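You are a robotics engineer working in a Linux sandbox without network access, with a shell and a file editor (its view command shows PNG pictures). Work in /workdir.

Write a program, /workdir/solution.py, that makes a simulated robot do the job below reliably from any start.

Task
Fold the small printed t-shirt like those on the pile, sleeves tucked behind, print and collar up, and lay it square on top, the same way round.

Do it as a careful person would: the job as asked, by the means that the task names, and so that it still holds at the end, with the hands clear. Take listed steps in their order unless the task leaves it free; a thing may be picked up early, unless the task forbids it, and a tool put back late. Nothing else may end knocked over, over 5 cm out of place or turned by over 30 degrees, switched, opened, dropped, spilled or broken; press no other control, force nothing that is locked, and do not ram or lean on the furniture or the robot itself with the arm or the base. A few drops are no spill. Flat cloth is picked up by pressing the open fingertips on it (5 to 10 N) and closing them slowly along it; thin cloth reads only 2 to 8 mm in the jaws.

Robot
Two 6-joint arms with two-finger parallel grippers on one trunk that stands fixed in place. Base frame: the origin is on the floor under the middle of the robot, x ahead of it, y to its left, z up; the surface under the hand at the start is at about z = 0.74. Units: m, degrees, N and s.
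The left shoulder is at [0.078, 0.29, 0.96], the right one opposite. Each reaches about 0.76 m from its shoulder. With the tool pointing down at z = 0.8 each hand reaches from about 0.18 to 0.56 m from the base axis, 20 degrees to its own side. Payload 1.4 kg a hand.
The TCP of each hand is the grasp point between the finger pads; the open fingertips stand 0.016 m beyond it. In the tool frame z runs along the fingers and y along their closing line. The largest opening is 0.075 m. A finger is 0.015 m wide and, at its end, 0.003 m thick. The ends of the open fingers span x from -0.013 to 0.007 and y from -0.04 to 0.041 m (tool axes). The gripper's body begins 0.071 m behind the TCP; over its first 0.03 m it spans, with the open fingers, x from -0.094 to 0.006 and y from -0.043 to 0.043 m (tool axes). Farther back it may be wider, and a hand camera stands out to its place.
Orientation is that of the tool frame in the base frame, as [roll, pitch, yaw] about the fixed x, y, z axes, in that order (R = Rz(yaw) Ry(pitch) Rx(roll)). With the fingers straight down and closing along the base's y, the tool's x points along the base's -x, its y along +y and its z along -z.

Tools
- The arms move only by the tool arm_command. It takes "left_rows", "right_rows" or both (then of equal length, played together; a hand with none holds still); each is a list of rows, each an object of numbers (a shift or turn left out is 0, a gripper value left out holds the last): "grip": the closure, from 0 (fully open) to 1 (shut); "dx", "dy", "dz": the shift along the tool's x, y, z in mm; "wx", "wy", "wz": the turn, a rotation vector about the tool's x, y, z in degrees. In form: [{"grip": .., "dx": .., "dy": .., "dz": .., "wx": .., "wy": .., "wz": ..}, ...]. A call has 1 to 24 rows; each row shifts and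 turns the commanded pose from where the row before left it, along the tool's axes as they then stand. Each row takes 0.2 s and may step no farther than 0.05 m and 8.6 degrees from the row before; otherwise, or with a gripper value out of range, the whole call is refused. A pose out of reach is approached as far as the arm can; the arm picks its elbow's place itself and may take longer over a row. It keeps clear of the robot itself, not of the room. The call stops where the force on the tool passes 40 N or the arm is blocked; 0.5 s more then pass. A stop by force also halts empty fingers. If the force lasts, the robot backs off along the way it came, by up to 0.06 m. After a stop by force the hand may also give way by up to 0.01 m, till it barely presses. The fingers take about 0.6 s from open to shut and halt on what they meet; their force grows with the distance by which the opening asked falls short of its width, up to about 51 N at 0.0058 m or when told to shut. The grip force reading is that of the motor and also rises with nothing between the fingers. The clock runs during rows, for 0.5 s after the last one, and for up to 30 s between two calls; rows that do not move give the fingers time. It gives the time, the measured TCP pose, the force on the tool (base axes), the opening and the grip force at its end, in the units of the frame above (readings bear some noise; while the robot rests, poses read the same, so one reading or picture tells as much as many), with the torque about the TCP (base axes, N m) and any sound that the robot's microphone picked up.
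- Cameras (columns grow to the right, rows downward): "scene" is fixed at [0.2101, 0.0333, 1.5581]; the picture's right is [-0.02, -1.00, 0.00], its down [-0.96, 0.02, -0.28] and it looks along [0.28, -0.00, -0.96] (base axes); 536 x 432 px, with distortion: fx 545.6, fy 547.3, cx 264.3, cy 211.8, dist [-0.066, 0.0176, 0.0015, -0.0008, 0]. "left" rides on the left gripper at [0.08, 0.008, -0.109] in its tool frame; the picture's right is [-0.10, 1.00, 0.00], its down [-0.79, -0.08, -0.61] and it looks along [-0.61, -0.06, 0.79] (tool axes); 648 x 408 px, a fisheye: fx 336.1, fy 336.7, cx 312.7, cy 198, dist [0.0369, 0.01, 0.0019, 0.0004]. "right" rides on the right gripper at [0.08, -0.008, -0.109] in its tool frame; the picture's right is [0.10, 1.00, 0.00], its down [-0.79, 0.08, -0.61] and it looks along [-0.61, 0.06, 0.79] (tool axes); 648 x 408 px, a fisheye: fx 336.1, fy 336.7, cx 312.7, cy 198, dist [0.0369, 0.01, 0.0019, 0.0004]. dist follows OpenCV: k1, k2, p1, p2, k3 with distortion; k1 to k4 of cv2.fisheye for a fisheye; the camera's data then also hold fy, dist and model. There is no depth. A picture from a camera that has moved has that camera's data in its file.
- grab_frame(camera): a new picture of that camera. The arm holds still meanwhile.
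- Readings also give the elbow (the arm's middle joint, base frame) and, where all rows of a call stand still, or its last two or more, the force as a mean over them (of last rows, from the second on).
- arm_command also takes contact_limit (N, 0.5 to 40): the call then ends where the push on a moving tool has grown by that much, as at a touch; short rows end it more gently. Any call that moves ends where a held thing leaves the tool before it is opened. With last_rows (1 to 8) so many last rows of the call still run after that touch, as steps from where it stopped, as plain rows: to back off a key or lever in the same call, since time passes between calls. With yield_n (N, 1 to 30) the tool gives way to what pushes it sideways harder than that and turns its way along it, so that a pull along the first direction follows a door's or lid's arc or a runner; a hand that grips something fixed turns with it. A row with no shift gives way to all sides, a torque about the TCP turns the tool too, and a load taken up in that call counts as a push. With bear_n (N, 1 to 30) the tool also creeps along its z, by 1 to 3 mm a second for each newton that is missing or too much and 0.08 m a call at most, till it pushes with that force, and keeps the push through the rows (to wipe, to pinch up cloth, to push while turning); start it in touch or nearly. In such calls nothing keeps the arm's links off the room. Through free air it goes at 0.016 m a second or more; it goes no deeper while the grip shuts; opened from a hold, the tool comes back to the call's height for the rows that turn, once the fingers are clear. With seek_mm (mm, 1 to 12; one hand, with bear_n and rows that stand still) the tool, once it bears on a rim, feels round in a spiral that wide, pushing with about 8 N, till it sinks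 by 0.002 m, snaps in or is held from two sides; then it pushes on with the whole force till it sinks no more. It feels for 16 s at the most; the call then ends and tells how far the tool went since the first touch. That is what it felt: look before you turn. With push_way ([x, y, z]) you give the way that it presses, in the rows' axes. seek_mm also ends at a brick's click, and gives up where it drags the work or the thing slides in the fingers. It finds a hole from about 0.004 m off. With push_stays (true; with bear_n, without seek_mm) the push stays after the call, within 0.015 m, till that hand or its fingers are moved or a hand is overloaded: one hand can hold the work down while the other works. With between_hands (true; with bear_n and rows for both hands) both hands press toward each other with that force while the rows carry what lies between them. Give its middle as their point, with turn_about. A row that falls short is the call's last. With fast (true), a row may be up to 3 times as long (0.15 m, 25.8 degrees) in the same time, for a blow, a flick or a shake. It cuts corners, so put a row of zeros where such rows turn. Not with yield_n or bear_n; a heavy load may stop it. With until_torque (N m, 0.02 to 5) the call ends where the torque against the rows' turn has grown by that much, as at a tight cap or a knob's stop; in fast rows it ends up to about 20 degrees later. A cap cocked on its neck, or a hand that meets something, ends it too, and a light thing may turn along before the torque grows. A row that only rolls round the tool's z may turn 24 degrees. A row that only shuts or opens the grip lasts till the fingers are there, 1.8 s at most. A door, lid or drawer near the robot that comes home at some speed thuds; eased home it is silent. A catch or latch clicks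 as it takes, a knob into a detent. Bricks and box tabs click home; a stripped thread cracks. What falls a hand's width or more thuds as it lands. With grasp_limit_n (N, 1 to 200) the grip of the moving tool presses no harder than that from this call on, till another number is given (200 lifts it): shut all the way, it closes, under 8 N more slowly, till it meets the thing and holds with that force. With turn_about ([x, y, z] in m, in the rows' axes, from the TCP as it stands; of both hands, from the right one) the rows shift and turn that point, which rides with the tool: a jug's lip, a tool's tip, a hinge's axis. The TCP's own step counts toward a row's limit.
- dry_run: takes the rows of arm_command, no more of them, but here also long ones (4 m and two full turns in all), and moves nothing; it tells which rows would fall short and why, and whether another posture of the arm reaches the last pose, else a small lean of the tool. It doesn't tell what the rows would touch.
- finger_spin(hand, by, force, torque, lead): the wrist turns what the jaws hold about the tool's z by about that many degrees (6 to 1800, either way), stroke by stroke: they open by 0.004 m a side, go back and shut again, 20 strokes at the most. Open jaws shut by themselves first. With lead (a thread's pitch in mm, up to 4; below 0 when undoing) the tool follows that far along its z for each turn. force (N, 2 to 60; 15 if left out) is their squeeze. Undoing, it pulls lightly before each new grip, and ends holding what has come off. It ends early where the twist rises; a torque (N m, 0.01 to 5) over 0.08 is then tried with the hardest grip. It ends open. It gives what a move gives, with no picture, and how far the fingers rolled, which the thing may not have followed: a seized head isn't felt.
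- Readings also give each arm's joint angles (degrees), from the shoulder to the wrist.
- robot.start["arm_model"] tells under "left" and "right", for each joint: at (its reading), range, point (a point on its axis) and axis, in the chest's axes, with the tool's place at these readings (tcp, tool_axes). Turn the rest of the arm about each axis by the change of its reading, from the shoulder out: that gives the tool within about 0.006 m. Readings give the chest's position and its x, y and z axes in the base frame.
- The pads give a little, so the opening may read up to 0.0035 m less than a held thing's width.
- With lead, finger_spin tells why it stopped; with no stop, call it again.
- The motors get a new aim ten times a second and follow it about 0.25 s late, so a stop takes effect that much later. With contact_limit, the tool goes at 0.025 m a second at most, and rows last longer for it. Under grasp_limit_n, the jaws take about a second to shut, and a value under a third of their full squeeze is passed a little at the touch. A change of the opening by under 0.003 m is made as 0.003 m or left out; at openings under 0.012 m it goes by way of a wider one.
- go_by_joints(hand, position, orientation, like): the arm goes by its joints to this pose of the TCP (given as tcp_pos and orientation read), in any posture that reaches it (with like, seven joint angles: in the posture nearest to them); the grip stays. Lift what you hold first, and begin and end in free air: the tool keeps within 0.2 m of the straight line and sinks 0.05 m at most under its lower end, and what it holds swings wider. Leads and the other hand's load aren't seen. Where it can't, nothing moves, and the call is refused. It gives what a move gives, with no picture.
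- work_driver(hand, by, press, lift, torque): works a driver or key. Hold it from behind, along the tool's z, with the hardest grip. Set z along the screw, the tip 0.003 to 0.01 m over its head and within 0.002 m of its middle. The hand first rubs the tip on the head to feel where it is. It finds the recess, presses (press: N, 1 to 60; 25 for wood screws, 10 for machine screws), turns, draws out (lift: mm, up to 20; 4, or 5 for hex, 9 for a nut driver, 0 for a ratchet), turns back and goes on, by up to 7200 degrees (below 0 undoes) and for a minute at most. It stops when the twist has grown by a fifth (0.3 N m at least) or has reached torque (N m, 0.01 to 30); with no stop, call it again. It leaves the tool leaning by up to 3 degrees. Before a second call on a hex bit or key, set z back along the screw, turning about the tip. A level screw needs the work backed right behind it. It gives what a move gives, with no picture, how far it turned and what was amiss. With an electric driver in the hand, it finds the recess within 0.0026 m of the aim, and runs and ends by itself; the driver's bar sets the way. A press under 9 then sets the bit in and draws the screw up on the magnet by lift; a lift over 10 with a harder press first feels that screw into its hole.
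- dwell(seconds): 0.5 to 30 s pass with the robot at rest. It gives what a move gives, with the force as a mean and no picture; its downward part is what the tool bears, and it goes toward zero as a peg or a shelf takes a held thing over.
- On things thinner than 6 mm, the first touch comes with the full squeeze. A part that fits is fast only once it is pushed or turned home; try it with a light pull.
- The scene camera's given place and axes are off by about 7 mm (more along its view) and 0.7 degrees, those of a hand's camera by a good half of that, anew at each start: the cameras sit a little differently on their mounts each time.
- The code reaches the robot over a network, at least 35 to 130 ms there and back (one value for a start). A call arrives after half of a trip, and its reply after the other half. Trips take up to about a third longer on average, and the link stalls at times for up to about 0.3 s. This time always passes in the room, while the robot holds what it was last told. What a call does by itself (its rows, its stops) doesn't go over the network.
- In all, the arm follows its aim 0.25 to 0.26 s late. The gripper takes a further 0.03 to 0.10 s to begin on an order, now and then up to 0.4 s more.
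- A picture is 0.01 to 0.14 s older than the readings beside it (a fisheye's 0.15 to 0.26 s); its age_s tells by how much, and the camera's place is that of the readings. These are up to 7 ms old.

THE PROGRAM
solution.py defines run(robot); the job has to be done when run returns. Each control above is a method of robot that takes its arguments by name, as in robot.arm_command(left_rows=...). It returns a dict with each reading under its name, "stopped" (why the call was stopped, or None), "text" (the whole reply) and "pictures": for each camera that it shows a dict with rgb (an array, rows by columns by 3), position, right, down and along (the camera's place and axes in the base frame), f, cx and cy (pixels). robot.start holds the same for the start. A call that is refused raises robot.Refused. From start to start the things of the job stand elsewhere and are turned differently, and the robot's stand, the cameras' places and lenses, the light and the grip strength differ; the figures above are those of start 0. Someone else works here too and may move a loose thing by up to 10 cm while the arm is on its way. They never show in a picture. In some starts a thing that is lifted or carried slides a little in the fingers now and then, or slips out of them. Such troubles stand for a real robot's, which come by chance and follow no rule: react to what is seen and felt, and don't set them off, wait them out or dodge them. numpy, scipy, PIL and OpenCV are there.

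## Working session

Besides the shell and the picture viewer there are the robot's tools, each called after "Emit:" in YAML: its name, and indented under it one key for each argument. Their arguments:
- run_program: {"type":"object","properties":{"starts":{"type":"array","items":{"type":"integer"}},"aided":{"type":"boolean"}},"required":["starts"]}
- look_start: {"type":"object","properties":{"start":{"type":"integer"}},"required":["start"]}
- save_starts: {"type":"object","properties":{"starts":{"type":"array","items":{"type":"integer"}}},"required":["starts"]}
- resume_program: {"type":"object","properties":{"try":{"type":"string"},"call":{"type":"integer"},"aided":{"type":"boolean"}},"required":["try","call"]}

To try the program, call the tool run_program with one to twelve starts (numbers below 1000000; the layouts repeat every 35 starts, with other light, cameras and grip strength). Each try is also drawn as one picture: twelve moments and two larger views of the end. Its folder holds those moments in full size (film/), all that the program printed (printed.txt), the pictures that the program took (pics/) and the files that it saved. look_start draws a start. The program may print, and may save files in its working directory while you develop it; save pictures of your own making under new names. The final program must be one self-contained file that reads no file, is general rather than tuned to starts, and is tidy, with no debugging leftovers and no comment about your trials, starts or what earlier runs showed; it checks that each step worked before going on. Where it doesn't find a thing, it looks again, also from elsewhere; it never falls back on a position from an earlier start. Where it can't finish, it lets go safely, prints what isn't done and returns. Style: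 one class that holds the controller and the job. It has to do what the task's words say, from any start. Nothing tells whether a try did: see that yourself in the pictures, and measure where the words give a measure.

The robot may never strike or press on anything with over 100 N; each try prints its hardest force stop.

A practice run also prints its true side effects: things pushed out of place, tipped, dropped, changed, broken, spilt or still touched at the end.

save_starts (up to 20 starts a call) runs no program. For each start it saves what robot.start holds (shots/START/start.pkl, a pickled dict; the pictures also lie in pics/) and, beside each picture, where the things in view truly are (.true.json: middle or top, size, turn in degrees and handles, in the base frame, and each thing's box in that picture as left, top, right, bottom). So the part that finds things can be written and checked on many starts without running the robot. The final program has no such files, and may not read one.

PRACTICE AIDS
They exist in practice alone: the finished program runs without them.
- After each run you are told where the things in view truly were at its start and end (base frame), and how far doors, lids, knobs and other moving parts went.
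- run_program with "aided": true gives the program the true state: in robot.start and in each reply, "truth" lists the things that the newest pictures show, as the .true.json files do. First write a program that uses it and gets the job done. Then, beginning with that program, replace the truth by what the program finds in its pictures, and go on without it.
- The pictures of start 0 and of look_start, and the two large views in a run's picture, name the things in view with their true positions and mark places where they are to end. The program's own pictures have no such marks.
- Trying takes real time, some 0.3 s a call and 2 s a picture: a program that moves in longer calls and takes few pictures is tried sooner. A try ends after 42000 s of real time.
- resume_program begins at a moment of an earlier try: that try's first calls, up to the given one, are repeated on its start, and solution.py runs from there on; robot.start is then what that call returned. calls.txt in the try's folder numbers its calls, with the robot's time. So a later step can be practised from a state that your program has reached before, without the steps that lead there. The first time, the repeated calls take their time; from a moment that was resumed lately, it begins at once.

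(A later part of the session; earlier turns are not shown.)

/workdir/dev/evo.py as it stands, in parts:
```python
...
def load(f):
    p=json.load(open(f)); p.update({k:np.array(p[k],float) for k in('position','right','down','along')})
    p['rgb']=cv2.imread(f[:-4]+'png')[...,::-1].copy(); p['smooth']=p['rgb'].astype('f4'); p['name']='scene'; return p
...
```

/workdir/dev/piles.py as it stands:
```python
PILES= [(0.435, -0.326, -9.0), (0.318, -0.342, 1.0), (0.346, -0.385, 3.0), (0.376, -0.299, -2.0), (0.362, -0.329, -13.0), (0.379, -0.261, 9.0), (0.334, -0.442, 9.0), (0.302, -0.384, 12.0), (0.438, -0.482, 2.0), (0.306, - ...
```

View /workdir/dev/sheet.png

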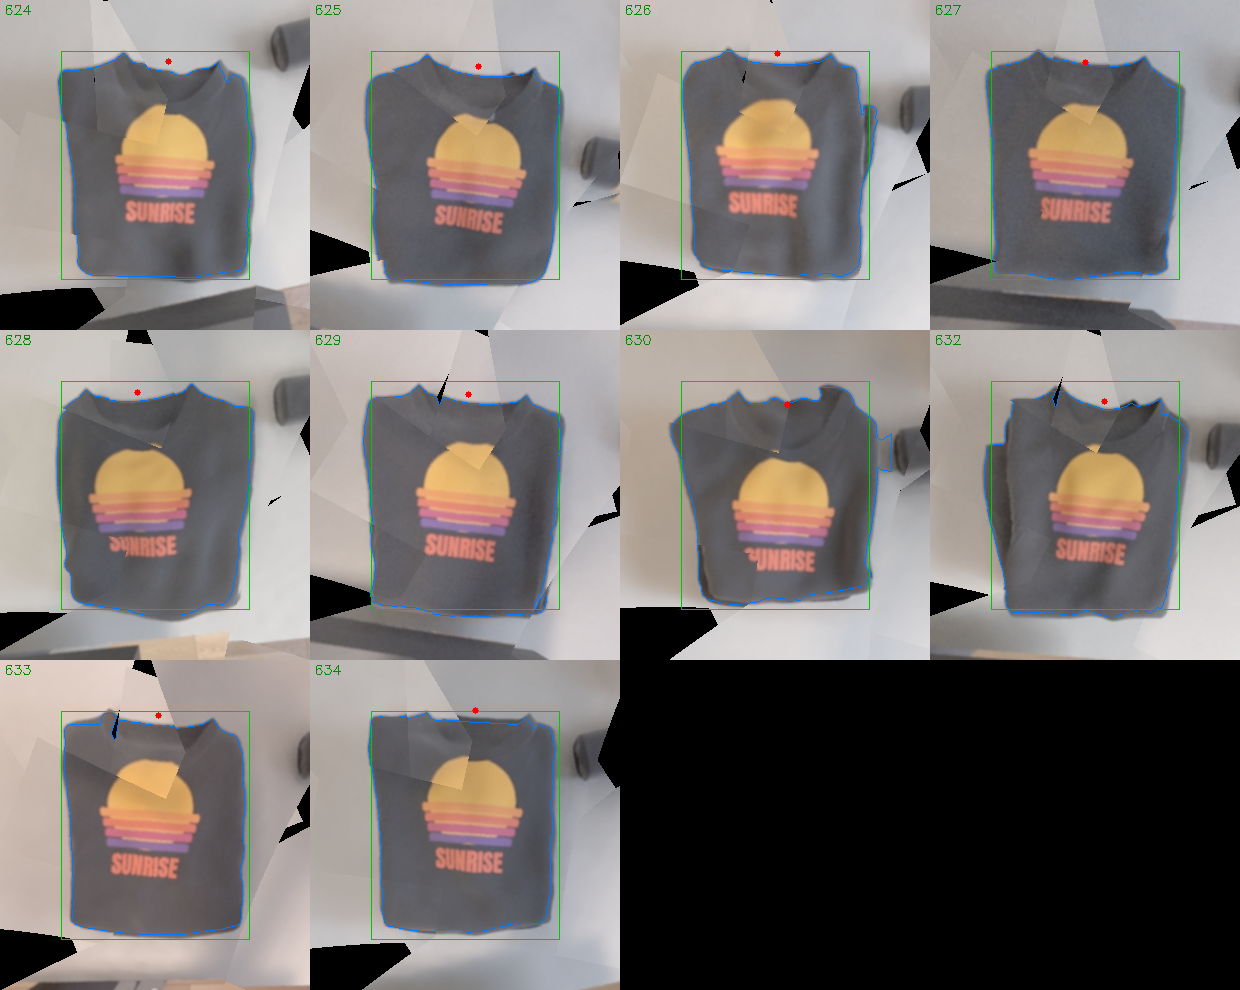

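View /workdir/runs/043_start627/film.png

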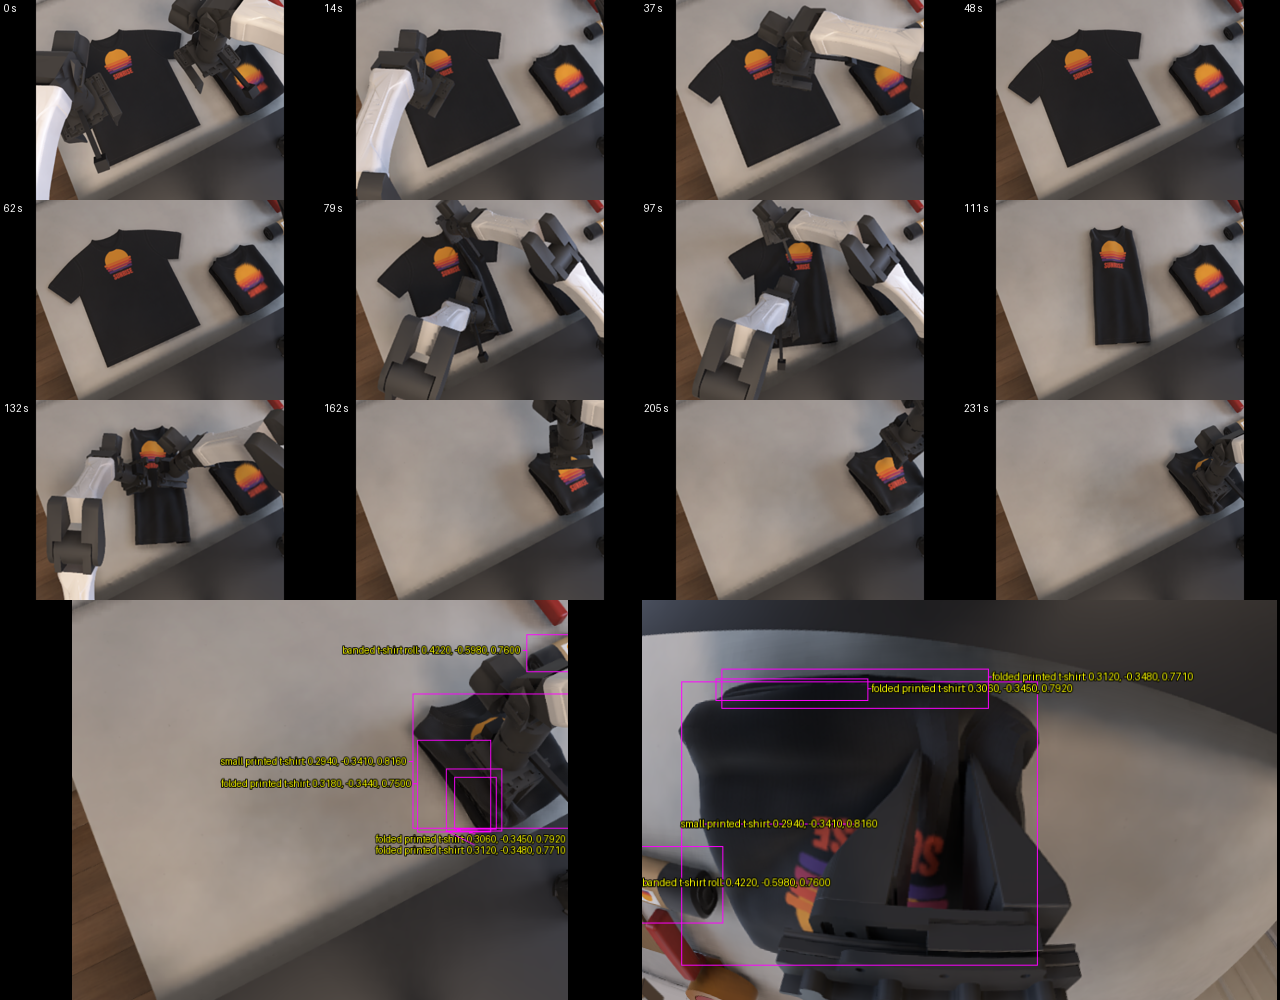

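View /workdir/runs/043_start631/film.png

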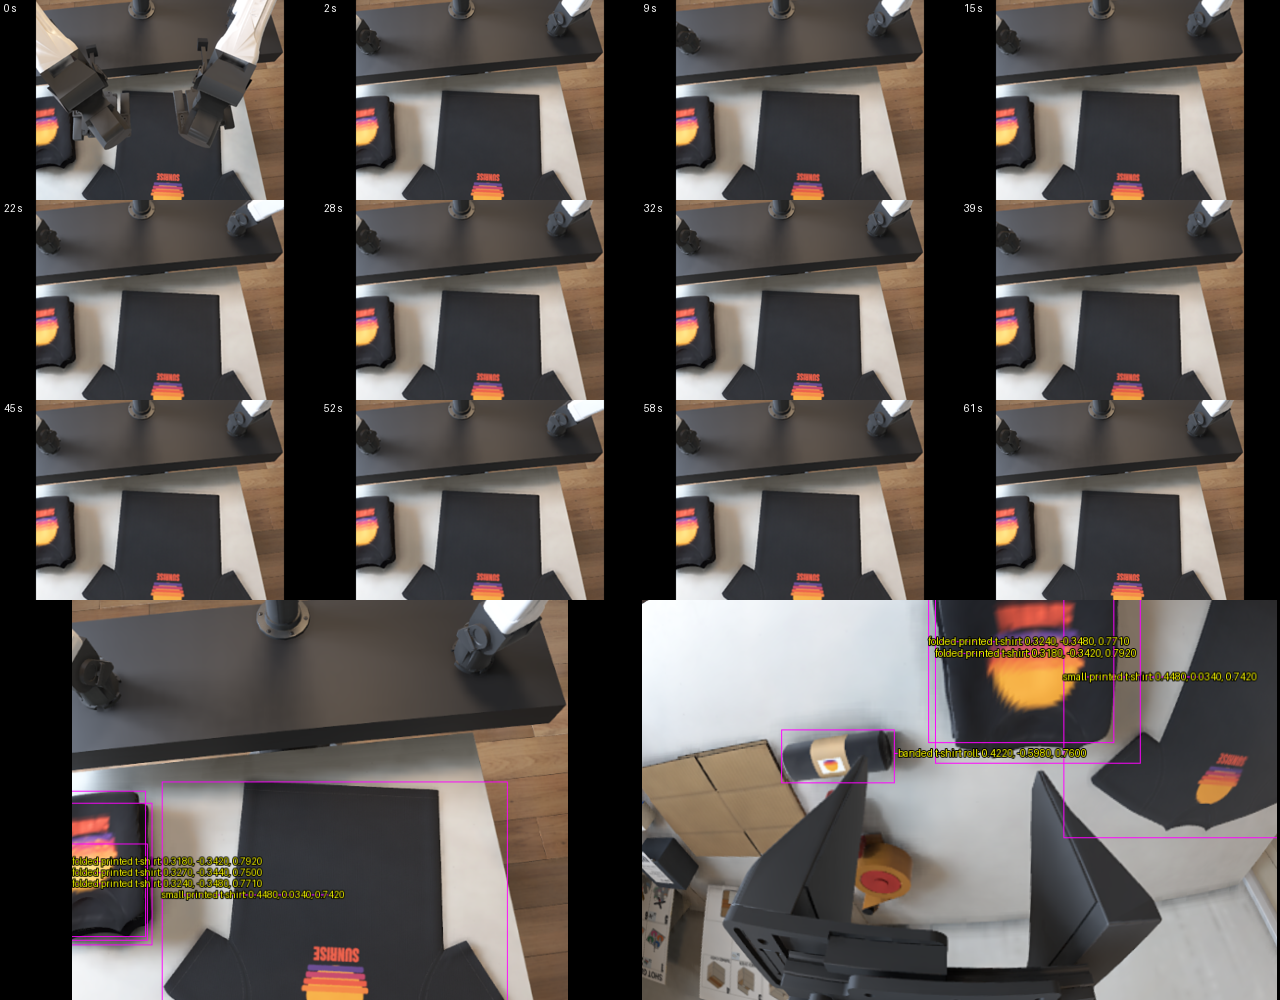

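View /workdir/runs/043_start630/film.png

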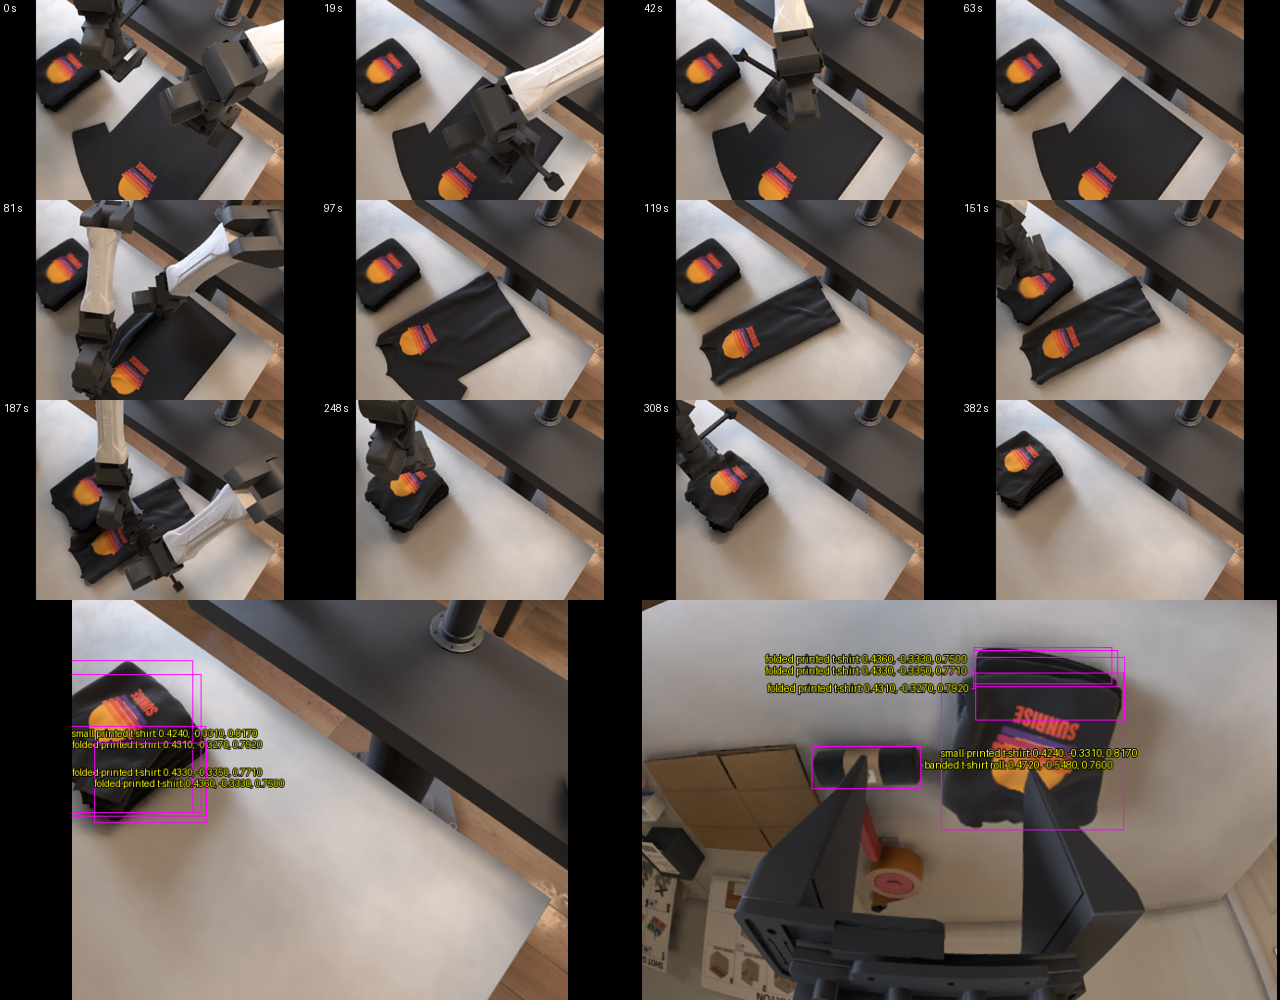

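```bash
cd /workdir && cat dev/devsub.py; cat dev/fake.py; cat dev/vw.py; cat dev/replay.py; ls shots | wc -l; cat dev/shots.py
```

```text
import os,sys,time,json,traceback
NO=int(os.getcwd().split('start')[-1].split('_')[0])
def note(*a):
    with open('log.txt','a') as f: print(*[np.round(x,4).tolist() if isinstance(x,(np.ndarray,float)) else x for x in a],file=f)
def caller():
    f=sys._getframe(2); o=[]
    while f and f.f_code.co_name!='run':
        if f.f_code.co_name not in('move','set_jaws','send','look','wrapped','carry'): o.append(f.f_code.co_name)
        f=f.f_back
    return o[0] if o else 'run'
class Dev(ShirtFolder):
    t0=time.time()
    def send(s,rows,**k):
        try: super().send(rows,**k)
        finally: s.record(rows,k,caller())
    def record(s,rows,k,tag):
        R=s.reading
        if 'grasp_limit_n' in k: tag='close'
        o=f"{tag:10s} t={R['time']} r={time.time()-s.t0:.0f} n{len(rows)}"
        for h in SIDE:
            p=s.true_chain(h,s.joints(h))[0]
            o+=" | %.3f %.3f %.3f e(%d %d %d) Fz%.0f o%.1f"%(*p,*np.round((p-s.goal[h][0])*1000),R[h+'_force'][2],1000*R[h+'_opening'])
        extra=[l for l in R['text'].split('\n') if l and not l.startswith(('left_','right_','time','chest','left joints','right joints','stops so'))]
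        if extra: o+='\n      ! '+' | '.join(extra).replace('out of reach, approached as far as the arm can','OOR')[:260]
        note(o)
        with open('rec.jsonl','a') as f: print(json.dumps(dict(tag=tag,t=R['time'],**{h:dict(q=R[h+'_joint angles'],F=R[h+'_force'],g=s.goal[h][0].tolist()) for h in SIDE})),file=f)
    widths=np.zeros(1)
    def along_edges(s,*a):
        r=super().along_edges(*a); s.widths=r[2]; return r
    def look_at_top(s):
        m,p=super().look_at_top(); note('>> inspect',np.r_[local(s.pile,m),m[2]-s.pile[2],beyond_edges(s.pile,p).max(initial=0),local(s.pile,place(m,*COLLAR))[1]]); return m,p
    def topz(s,tag):
        T=[t for t in s.robot.grab_frame(camera='right').get('truth',[]) if t['name'].startswith('small')]
        with open('views.jsonl','a') as f: print(json.dumps(dict(tag='topz',name='right',truth=T)),file=f)
        if T: note('TOP',tag,round(1000*(T[0]['top_z']-0.802)),round(1000*(T[0]['centre'][2]-0.802)))
    def put_back(s):
        note('SAY put_back',traceback.format_exc()[-200:].replace('\n',' ')); super().put_back()
    npic=0
    def look(s,camera):
        g=s.robot.grab_frame; out={}
        class Tap:
            def grab_frame(_,camera): out.update(g(camera=camera)); return out
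        rob,s.robot=s.robot,Tap()
        try: p=super().look(camera)
        finally: s.robot=rob
        c=s.corrected(p); s.npic+=1; tag=caller()
        if tag=='look_at': tag=sys._getframe(2).f_code.co_name
        with open('views.jsonl','a') as f: print(json.dumps(dict(tag=tag,name=camera,sum=int(p['rgb'].sum()),raw={k:np.asarray(v).tolist() for k,v in p.items() if k not in('rgb','smooth')},errors=s.errors.tolist(),truth=[t for t in out.get('truth',[]) if t['name'].startswith(('small','folded'))],**{k:np.asarray(c[k]).tolist() for k in('position','right','down','along','f','fy','cx','cy','dist','model')})),file=f)
        return p
    def align(s,*a,**k):
        r=super().align(*a,**k); note('   align',r,s.errors[THING]); return r
def logged(name):
    f=getattr(Dev,name)
    def wrapped(s,*a,**k):
        r=f(s,*a,**k); note(">>",name,*(r if isinstance(r,tuple) else [s.pile,s.top] if 'pile' in name else [r,np.round(s.widths[::3]*1000)] if 'strip' in name else [r])); return r
    setattr(Dev,name,wrapped)
for n in [n for n in vars(ShirtFolder) if n.startswith(('find_','calibrate','measure_')) and n!='find_things']: logged(n)
def run(robot):
    globals().update(VARS.get(NO,{})); note(VARS.get(NO,{}))
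    try: globals().get('JOB',Dev.run)(Dev(robot))
    except Exception: note(traceback.format_exc()); print(traceback.format_exc()[-300:])
# kinematic stand-in for the robot, with rendered pictures: checks rows, clearances and the flow
import sys,pickle,json,os,numpy as np,importlib.util,time,cv2
sys.path.insert(0,'/workdir/dev')
from scipy.spatial.transform import Rotation as Rot
exec(open('/workdir/dev/piles.py').read()); import builtins
import coll; S,B=pickle.load(open('/workdir/dev/coll.pkl','rb'))
class Fake:
    class Refused(Exception): pass
    def __init__(s,i):
        s.start=pickle.load(open(f'/workdir/shots/{i%35}/start.pkl','rb')); T={}
        for c in ('scene','left','right'):
            for t in json.load(open(f'/workdir/shots/{i%35}/pics/000_{c}.true.json'))['things']: T[(t['name'],tuple(t['centre']))]=t
        s.truth=list(T.values()); s.now=dict(s.start); s.now['text']=''; s.now['stopped']=None
        s.P={h:(np.array(s.now[h+'_tcp_pos']),Rot.from_euler('xyz',s.now[h+'_orientation'],degrees=True).as_matrix()) for h in('left','right')}
    def arm_command(s,left_rows=None,right_rows=None,**k):
        n=0
        for h,rows in(('left',left_rows),('right',right_rows)):
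            if not rows: continue
            assert len(rows)<=24; n=len(rows); p,R=s.P[h]
            for r in rows:
                d=np.array([r.get(a,0) for a in('dx','dy','dz')])/1000; w=np.array([r.get(a,0) for a in('wx','wy','wz')])
                assert np.linalg.norm(d)<=0.05 and np.linalg.norm(w)<=8.6,(d,w)
                p=p+R@d; R=R@Rot.from_rotvec(np.radians(w)).as_matrix()
                if 'grip' in r: assert 0<=r['grip']<=1; s.now[h+'_opening']=max(0.005,0.075*(1-r['grip']))
            s.P[h]=(p,R); s.now[h+'_tcp_pos']=p.tolist(); s.now[h+'_orientation']=Rot.from_matrix(R).as_euler('xyz',degrees=True).tolist()
            s.now[h+'_joint angles']=np.insert(np.degrees(s.c.posture[h]),2,0).tolist()
        s.now['time']=round(s.now['time']+0.2*n+0.5,1); return dict(s.now)
    def grab_frame(s,camera): return dict(pictures={camera:s.start['pictures'][camera]})
def one(i):
    d=f'/tmp/fake/start{i}'; os.system(f'rm -rf {d}; mkdir -p {d}'); os.chdir(d)
    sp=importlib.util.spec_from_file_location('sol','/workdir/solution.py'); m=importlib.util.module_from_spec(sp); sp.loader.exec_module(m)
    f=Fake(i); T=[t for t in f.truth if t['name'].startswith('small')][0]; D=m.Dev
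    a=m.heading_of(np.array(T['neck'][:2])-T['centre'][:2]); st=dict(shirt=np.r_[T['centre'][:2]-0.231*m.way(a),a],pile=np.array(PILES[i%35]))
    arms={h:coll.Arm(f.start['arm_model'][h]) for h in m.SIDE}; Q=[]; W=[]; E=[]
    init,aim,send,pull=D.__init__,D.aim,D.send,D.pull_closer
    def init2(s,r): init(s,r); f.c=s
    def aim2(s,h,tip,axes,press):
        r=aim(s,h,tip,axes,press); Q.append([coll.frames(arms[x],s.posture[x],m.SIDE[x]) for x in m.SIDE])
        p,R,_=s.true_chain(h,s.posture[h]); E.append((np.linalg.norm(p-tip),np.degrees(np.linalg.norm(m.unspin(R@axes.T))),h[0])); return r
    def send2(s,rows,**k):
        if Q:
            F=np.array(Q); g=coll.gap(F[:,0],F[:,1],S); b=np.minimum(coll.body(F[:,0],S,B),coll.body(F[:,1],S,B)); z=min((coll.centres(F[:,i],S)[:,16:,2]-S[16:,3]).min() for i in (0,1))-0.74
            C=np.concatenate([coll.centres(F[:,i],S) for i in (0,1)],1); S2=np.r_[S,S]; k2=np.r_[np.arange(24)>15,np.arange(24)>15]; pg=(np.maximum(m.beyond_edges(st['pile'],C),C[...,2]-0.802)-S2[:,3])[:,k2].min()
            e=max(E); w=[t%v for t,v,bad in(('arm%.0f',g.min()*1000,g.min()<0.012),('pile%.0f',pg*1000,pg<0.008),('body%.0f',b.min()*1000,b.min()<0.006),('z%.0f',z*1000,z<0.008),('short%s%.0f',(e[2],e[0]*1000),e[0]>0.006),('turn%.0f',max(x[1] for x in E),max(x[1] for x in E)>TURN)) if bad]
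            if w: W.append('%s@%.0f '%(m.caller(),s.reading['time'])+','.join(w))
        Q.clear(); E.clear(); return send(s,rows,**k)
    def pull2(s,shirt,by): pull(s,shirt,by); st['shirt']=m.shifted(shirt,-by); W.append('pull%.0f'%(by*1000))
    def find_shirt(s): s.errors[m.THING][:3]=st['shirt']; return st['shirt']
    def measure(s,p,top): list(s.views_of(st['pile'],0.802)); s.pile,s.top=st['pile'],0.802; return True
    def find_pile(s,shirt): s.measure_pile(0,0)
    D.__init__,D.aim,D.send,D.pull_closer,D.find_shirt,D.measure_pile,D.find_pile=init2,aim2,send2,pull2,find_shirt,measure,find_pile
    D.align=lambda *a,**k:True; D.find_tucked=lambda s,F,side:F; D.find_strip=lambda s,F:F; D.widths=np.zeros(3); D.look_at_top=lambda s:(list(s.views_of(s.pile,s.top+0.02)),setattr(s,"mark",s.pile),(s.pile,m.place(s.pile,np.array([0.06,0.06]),np.array([0.09,-0.07]))))[2]
    if os.path.exists('/workdir/dev/fake_more.py'): exec(open('/workdir/dev/fake_more.py').read(),dict(globals(),**locals()))
    t=time.time(); m.run(f); return ' '.join(map(str,(i,'cpu %.0f'%(time.time()-t),'sim',f.now['time'],'; '.join(W))))
TURN=float(os.environ.get('TURN',99))
if __name__=='__main__':
    import multiprocessing as mp
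    with mp.Pool(2) as p:
        for l in p.imap(one,list(map(int,sys.argv[1:])) or range(35)): print(l)
# recorded views of a try, with the program's classes
import sys,glob,json,pickle,numpy as np,cv2,re,os
sys.path.insert(0,'/workdir/dev')
exec(''.join(open(f).read() for f in sorted(glob.glob('/workdir/src/[a-y]*.py'))))
exec(open('/workdir/dev/piles.py').read())
def tv(picture,frame,height,us,vs):
    flat=place(frame,*np.meshgrid(us,vs,indexing='ij')); return sample(picture,project(picture,np.dstack([flat,np.full(flat.shape[:2],height)])))
np.set_printoptions(precision=3,suppress=True,linewidth=220)
LUT=(255*(np.arange(256)/255)**0.5).astype('u1')
def tries(run,st='all'):
    for d in sorted(glob.glob(f'/workdir/runs/{int(run):03d}_*'),key=lambda d:int(d.split('start')[1].split('_')[0])):
        n=int(d.split('start')[1].split('_')[0])
        if st=='all' or str(n) in st.split(','): yield n,d
def views(d):
    V=[json.loads(l) for l in open(d+'/views.jsonl')]; fs=sorted(glob.glob(d+'/pics/*.png')); fs=[f for f in fs if not os.path.basename(f).startswith('000')]
    for v,f in zip(V,fs): assert f.endswith(v['name']+'.png'),(f,v['name']); v['file']=f
    return V[:len(fs)]
def pix(v,raw=False):
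    p={k:(np.array(x) if isinstance(x,list) and k not in('truth',) else x) for k,x in (v['raw'] if raw else v).items()}
    p['rgb']=cv2.imread(v['file'])[...,::-1].copy(); p['smooth']=cv2.GaussianBlur(p['rgb'].astype('f4'),(0,0),0.9); return p
def show(t,text=''):
    o=np.ascontiguousarray(LUT[np.nan_to_num(t).clip(0,255).astype('u1')][...,::-1]); cv2.putText(o,text,(4,14),0,.45,(0,140,0),1); return o
def grid(ims,cols,f='/workdir/dev/sheet.png'):
    h=max(i.shape[0] for i in ims); w=max(i.shape[1] for i in ims); ims=[np.pad(i,((0,h-i.shape[0]),(0,w-i.shape[1]),(0,0))) for i in ims]
    while len(ims)%cols: ims.append(ims[0]*0)
    cv2.imwrite(f,np.vstack([np.hstack(ims[i:i+cols]) for i in range(0,len(ims),cols)]))
class Stub:
    def __init__(s,n): s.start=pickle.load(open(f'/workdir/shots/{n%35}/start.pkl','rb'))
# replay.py run:start ...: the state after the lay-on of final-build tries, from their pictures
exec(open('/workdir/dev/vw.py').read())
class Done(Exception): pass
class Rob:
    class Refused(Exception): pass
    def __init__(s,n,d):
        s.start=pickle.load(open(f'/workdir/shots/{n}/start.pkl','rb')); s.files=[f for f in sorted(glob.glob(d+'/pics/*.json')) if '/000_' not in f]; s.k=0; s.mount={}
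        for h in SIDE:
            R=Rotation.from_euler('xyz',s.start[h+'_orientation'],degrees=True).as_matrix(); p=s.start['pictures'][h]
            s.mount[h]=(R.T@(np.array(p['position'])-s.start[h+'_tcp_pos']),R.T@np.array([p['right'],p['down'],p['along']]).T)
    def grab_frame(s,camera):
        f=s.files[s.k]; s.k+=1; assert f.endswith(camera+'.json'),(f,camera)
        p=json.load(open(f)); p['rgb']=cv2.imread(f[:-4]+'png')[...,::-1].copy(); c=s.c
        if camera in SIDE:
            R=np.array([p['right'],p['down'],p['along']]).T@s.mount[camera][1].T; tip=np.array(p['position'])-R@s.mount[camera][0]+R@TIP; q=c.posture[camera].copy()
            for _ in range(8):
                t,A,J=c.chain(camera,q); q+=np.linalg.solve(J,np.r_[tip-t,unspin(spin(unspin(R))@A.T)])
            c.reading[camera+'_joint angles']=np.insert(np.degrees(q),2,0)
        return dict(pictures={camera:p})
class Re(ShirtFolder):
    def send(s,rows,**k):
        s.reading=dict(s.reading,text='')
        for h in SIDE: s.reading[h+'_joint angles']=np.insert(np.degrees(s.posture[h]),2,0); s.reading[h+'_opening']=0.006
    def straighten(s): raise Done
if __name__=='__main__':
  S={}
  for a in sys.argv[1:]:
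    run,n=a.split(':')
    for n,d in tries(run,n):
        r=Rob(n,d); c=r.c=Re(r)
        try: c.run()
        except Done: pass
        calls=[l.split() for l in open(d+'/calls.txt')]; g=[int(l[0]) for l in calls if l[-1]=='grab_frame']
        S[n]=dict(pile=c.pile.tolist(),top=float(c.top),home=None if c.home is None else c.home.tolist(),errors=np.round(c.errors,6).tolist())
        print(os.path.basename(d),'resume at',g[r.k]-2,'next picture',os.path.basename(r.files[r.k]),c.pile,c.top,c.home,np.degrees(c.errors[31:37]),calls[g[r.k]-5:g[r.k]+1])
  m=Stub(0).start
  open('/workdir/dev/states.py','w').write('STATES='+repr(S)+'\nMODEL='+repr(json.loads(json.dumps(m['arm_model'],default=lambda a:a.tolist())))+'\n')
83
# shots.py run...: the 'shot' pictures of resumed runs, from above
exec(open('/workdir/dev/vw.py').read()); exec(open('/workdir/dev/states.py').read())
ims=[]; rows=[]
for r in sys.argv[1:]:
  for n,d in tries(r):
    V=[json.loads(l) for l in open(d+'/views.jsonl')]; fs=[f for f in sorted(glob.glob(d+'/pics/*.png'))]; fs=fs[-len(V):]; row=[]
    for k,(v,f) in enumerate(zip(V,fs)):
        v['file']=f
        if v['tag']=='shot':
            P=[p for p in V[k+1]['truth'] if p['name'].startswith('folded') and p['centre'][2]>0.785]; F=np.array(STATES[n]['pile'])
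            o=show(tv(pix(v),F,0.815,np.arange(0.16,-0.15,-0.001),np.arange(0.15,-0.15,-0.001)),f'{r} {n}'); cv2.rectangle(o,(150-94,160-114),(150+94,160+114),(0,200,0),1); row.append(o)
    rows.append(row)
W=max(map(len,rows)); grid([i for row in rows for i in row+[row[0]*0]*(W-len(row))],W)
```

```bash
cd /workdir && ls runs/043_start627/film runs/043_start630/pics | tr '\n' ' '; grep -h -o 'out of reach[^.]*\.[0-9]*[^.]*\.[0-9]*[^.]*' runs/0[34]*/log.txt | sed 's/[0-9]\+/N/g' | sort | uniq -c | sort -rn | head -20
```

```text
runs/043_start627/film: 00_0s.png 01_14s.png 02_37s.png 03_48s.png 04_62s.png 05_79s.png 06_97s.png 07_111s.png 08_132s.png 09_162s.png 10_205s.png 11_231s.png  runs/043_start630/pics: 000_left.json 000_left.png 000_right.json 000_right.png 000_scene.json 000_scene.png 002_scene.json 002_scene.png 004_left.json 004_left.png 007_left.json 007_left.png 009_left.json 009_left.png 012_left.json 012_left.png 014_left.json 014_left.png 017_left.json 017_left.png 019_left.json 019_left.png 023_right.json 023_right.png 026_right.json 026_right.png 028_right.json 028_right.png 031_right.json 031_right.png 033_right.json 033_right.png 036_right.json 036_right.png 038_right.json 038_right.png 041_scene.json 041_scene.png 042_scene.json 042_scene.png 044_right.json 044_right.png 047_right.json 047_right.png 049_right.json 049_right.png 052_scene.json 052_scene.png 072_scene.json 072_scene.png 073_scene.json 073_scene.png 086_scene.json 086_scene.png 088_right.json 088_right.png 091_right.json 091_right.png 093_right.json 093_right.png 100_right.json 100_right.png 102_right.json 102_right.png 105_right.json 105_right.png 111_right.json 111_right.png 114_right.json 114_right.png 116_right.json 116_right.png 118_scene.json 118_scene.png 145_right.json 145_right.png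 147_right.json 147_right.png 149_right.json 149_right.png 156_right.json 156_right.png 158_right.json 158_right.png 161_right.json 161_right.png 168_right.json 168_right.png 170_right.json 170_right.png 172_right.json 172_right.png 179_right.json 179_right.png 181_right.json 181_right.png 183_right.json 183_right.png 202_right.json 202_right.png 204_right.json 204_right.png 206_right.json 206_right.png 209_right.json 209_right.png 211_right.json 211_right.png 214_right.json 214_right.png 223_right.json 223_right.png 225_right.json 225_right.png 227_right.json 227_right.png 
```

```bash
cd /workdir && grep -h -o '! .*' runs/0[234]*/log.txt | sed 's/[0-9]\+/N/g' | cut -c1-230 | sort | uniq -c | sort -rn | head -30; cat dev/coll.py | head -60; python3 - <<'E'
import pickle,numpy as np
s=pickle.load(open('/workdir/shots/32/start.pkl','rb'))
print(s['arm_model']['right']['range']); print(s['arm_model']['right']['point'])
E
```

```text
     14 ! right hand OOR: row N (row N: the arm would meet the robot's body; short by N.N m and N.N degrees)
      3 ! stopped in row N (right hand): the arm was blocked; the commanded pose is now the measured one
      1 ! stopped in row N (right hand): the force on the tool passed its limit at N N (the readings are from after the stop); the commanded pose is now the measured one
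      1 ! left hand OOR: row N (row N: the arm would meet the robot's body; short by N.N m and N.N degrees)
import json,re,sys,numpy as np,pickle
exec(open('/workdir/dev/base.py').read())
def frames(arm,q,sg):
    R=np.eye(3); t=np.zeros(3); P=[];A=[]
    for a,p,d in zip(arm.ax,arm.pt,q-arm.at):
        P.append(R@p+t); A.append(R@a); Q=spin(a*d); t=t+R@(p-Q@p); R=R@Q
    T=R@arm.R0; tcp=R@arm.tip+t-T@TIP; F=[]
    def fr(o,x,y):
        x=x/np.linalg.norm(x); y=y-x*(x@y); y/=np.linalg.norm(y); F.append(np.c_[x,y*sg,np.cross(x,y),o])
    fr(P[1],P[2]-P[1],A[1]); fr(P[2],P[3]-P[2],A[1]); fr(P[3],A[4]*np.sign(A[4]@(P[4]-P[3])),A[1]); fr(P[5],T[:,2],np.cross(T[:,2],A[4])*np.sign(A[4]@(P[4]-P[3])))
    F.append(np.c_[T[:,0],T[:,1]*sg,T[:,2],tcp])
    return np.array(F)
LINK=[0,0,0,1,1,1,1,1,2,2,2,2,3,3,4,4,4,4,4,4,4,4,4,4]
S0=np.array([[.1,0,0,.04],[.18,0,0,.04],[.263,0,0,.05],[.05,0,0,.04],[.1,0,0,.04],[.15,0,0,.04],[.2,0,0,.04],[.25,0,0,.04],
 [0.0,0,-0.04,.04],[0.04,0,-0.07,.04],[0.07,0.015,-0.07,.03],[0.07,-0.015,-0.07,.03],[-0.035,0,0,.04],[0,0,0,.04],
 [0,.038,0.005,.012],[0,-.038,0.005,.012],[-.02,.035,-.05,.02],[-.02,-.035,-.05,.02],[-.07,.02,-.09,.025],[-.07,-.02,-.09,.025],[-.02,.02,-.095,.03],[-.02,-.02,-.095,.03],[.08,.008,-.109,.02],[.04,0,-.115,.015]])
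B0=np.array([[.158,.41,.3,.857],[0.0,.2,.86,1.2],[.06,.3,.05,1.0]])
def centres(F,S): return np.einsum('nkij,kj->nki',F[:,LINK],np.c_[S[:,:3],np.ones(len(S))])
def gap(Fl,Fr,S):
    a=centres(Fl,S); b=centres(Fr,S)
    return (np.linalg.norm(a[:,:,None]-b[:,None],axis=3)-S[:,3][:,None]-S[:,3]).min((1,2))
def body(F,S,B):
    c=centres(F,S)[:,5:]; o=[]
    x,y,r,z1=B[2]; d=np.stack([np.hypot(c[...,0]-x,np.abs(c[...,1])-y)-r,c[...,2]-z1],-1)
    o.append((np.linalg.norm(np.maximum(d,0),axis=-1)+np.minimum(d.max(-1),0)-S[5:,3]).min(1))
    for x,y,z0,z1 in B[:2]:
        d=np.stack([c[...,0]-x,np.abs(c[...,1])-y,np.maximum(z0-c[...,2],c[...,2]-z1)],-1)
        o.append((np.linalg.norm(np.maximum(d,0),axis=-1)+np.minimum(d.max(-1),0)-S[5:,3]).min(1))
    return np.min(o,0)
if __name__=='__main__':
    from scipy.optimize import least_squares
    D={'arm':[], 'body':[]}
    for s in (0,1,2,3,6,7):
        m=json.load(open(f'runs/010_start{s}/model.json')); arm={h:Arm(m[h]) for h in H}
        for l in open(f'runs/010_start{s}/probe.jsonl'):
            l=json.loads(l); t=l['text']; mm=sorted((int(a),b) for a,b in re.findall(r'row (\d+): ([^;]*);',t))
            F=lambda k:[frames(arm[h],np.array(l['q'][h][k-1]),SIDE[h]) for h in H]
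            n=len(l['q']['left'])
            if not mm:
                for kk in D: D[kk].append((F(n),1))
            elif mm[0][0]>5:
                k=mm[0][0]; kk='arm' if 'other' in mm[0][1] else 'body' if 'body' in mm[0][1] else None
                if kk:
                    D[kk].append((F(k),-1))
                    for k2 in D: D[k2].append((F(k-1),1))
    X={k:(np.array([d[0][0] for d in v]),np.array([d[0][1] for d in v]),np.array([d[1] for d in v])) for k,v in D.items()}
    def un(x): return x[:S0.size].reshape(S0.shape),x[S0.size:].reshape(B0.shape)
    S0[:,3]*=0.75; S0[14:,:3]=[[0,.04,.012],[0,-.04,.012],[0,.05,-.06],[0,-.05,-.06],[-.085,.04,-.08],[-.085,-.04,-.08],[-.02,.02,-.11],[-.02,-.02,-.11],[.09,0,-.115],[.04,0,-.115]]; S0[14:,3]=[.008,.008,.012,.012,.012,.012,.025,.025,.02,.012]
    x0=np.r_[S0.ravel(),B0.ravel()]
    for k in X:
        Fl,Fr,y=X[k]; v=(gap(Fl,Fr,S0) if k=='arm' else np.minimum(body(Fl,S0,B0),body(Fr,S0,B0)))*y; keep=v<0.04; X[k]=(Fl[keep],Fr[keep],y[keep])
    def parts(x):
        S,B=un(x); Fl,Fr,y=X['arm']; a=gap(Fl,Fr,S)*y; Fl,Fr,y=X['body']; b=np.minimum(body(Fl,S,B),body(Fr,S,B))*y
        return a,b
    def res(x):
        a,b=parts(x); return np.r_[np.minimum(a-0.002,0),np.minimum(b-0.002,0),(x-x0)*np.r_[np.full(S0.size,0.3),np.full(B0.size,0.15)]]
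    r=least_squares(res,x0,loss='soft_l1',f_scale=0.005,max_nfev=20,diff_step=None,x_scale=0.01)
    a,b=parts(r.x); S,B=un(r.x); np.set_printoptions(precision=3,suppress=True,linewidth=150)
    for n,v in(('arm',a),('body',b)): print(n,len(v),[(t,int((v<-t).sum())) for t in(0,.005,.01,.02,.04)])
    print(np.c_[LINK,S]); print(B); pickle.dump((S,B),open('dev/coll.pkl','wb'))
[[-148.0, 173.0], [-88.0, 118.0], [0.0, 0.0], [2.0, 175.0], [-88.0, 88.0], [2.0, 178.0], [-118.0, 118.0]]
[[0.06, -0.3, -0.0409], [0.0777, -0.2908, 0.0], [0.0777, -0.2908, 0.0], [0.117, -0.2703, 0.2603], [0.3403, -0.1543, 0.2776], [0.3756, -0.1359, 0.2038], [0.3405, -0.1536, 0.1683]]
```

Emit:
save_starts:
  starts: [627,630,631,632,626,608,700,701,702,703,704,705,706,707,708,709,710,711,712,713]

```text
shots/627: start.pkl, pics/000_scene.true.json, pics/000_right.true.json, pics/000_left.true.json
shots/630: start.pkl, pics/000_scene.true.json, pics/000_right.true.json, pics/000_left.true.json
shots/631: start.pkl, pics/000_scene.true.json, pics/000_right.true.json, pics/000_left.true.json
shots/632: start.pkl, pics/000_scene.true.json, pics/000_right.true.json, pics/000_left.true.json
shots/626: start.pkl, pics/000_scene.true.json, pics/000_right.true.json, pics/000_left.true.json
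shots/608: start.pkl, pics/000_scene.true.json, pics/000_right.true.json, pics/000_left.true.json
shots/700: start.pkl, pics/000_scene.true.json, pics/000_right.true.json, pics/000_left.true.json
shots/701: start.pkl, pics/000_scene.true.json, pics/000_right.true.json, pics/000_left.true.json
shots/702: start.pkl, pics/000_scene.true.json, pics/000_right.true.json, pics/000_left.true.json
shots/703: start.pkl, pics/000_scene.true.json, pics/000_right.true.json, pics/000_left.true.json
shots/704: start.pkl, pics/000_scene.true.json, pics/000_right.true.json, pics/000_left.true.json
shots/705: start.pkl, pics/000_scene.true.json, pics/000_right.true.json, pics/000_left.true.json
shots/706: start.pkl, pics/000_scene.true.json, pics/000_right.true.json, pics/000_left.true.json
shots/707: start.pkl, pics/000_scene.true.json, pics/000_right.true.json, pics/000_left.true.json
shots/708: start.pkl, pics/000_scene.true.json, pics/000_right.true.json, pics/000_left.true.json
shots/709: start.pkl, pics/000_scene.true.json, pics/000_right.true.json, pics/000_left.true.json
shots/710: start.pkl, pics/000_scene.true.json, pics/000_right.true.json, pics/000_left.true.json
shots/711: start.pkl, pics/000_scene.true.json, pics/000_right.true.json, pics/000_left.true.json
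shots/712: start.pkl, pics/000_scene.true.json, pics/000_right.true.json, pics/000_left.true.json
shots/713: start.pkl, pics/000_scene.true.json, pics/000_right.true.json, pics/000_left.true.json
```

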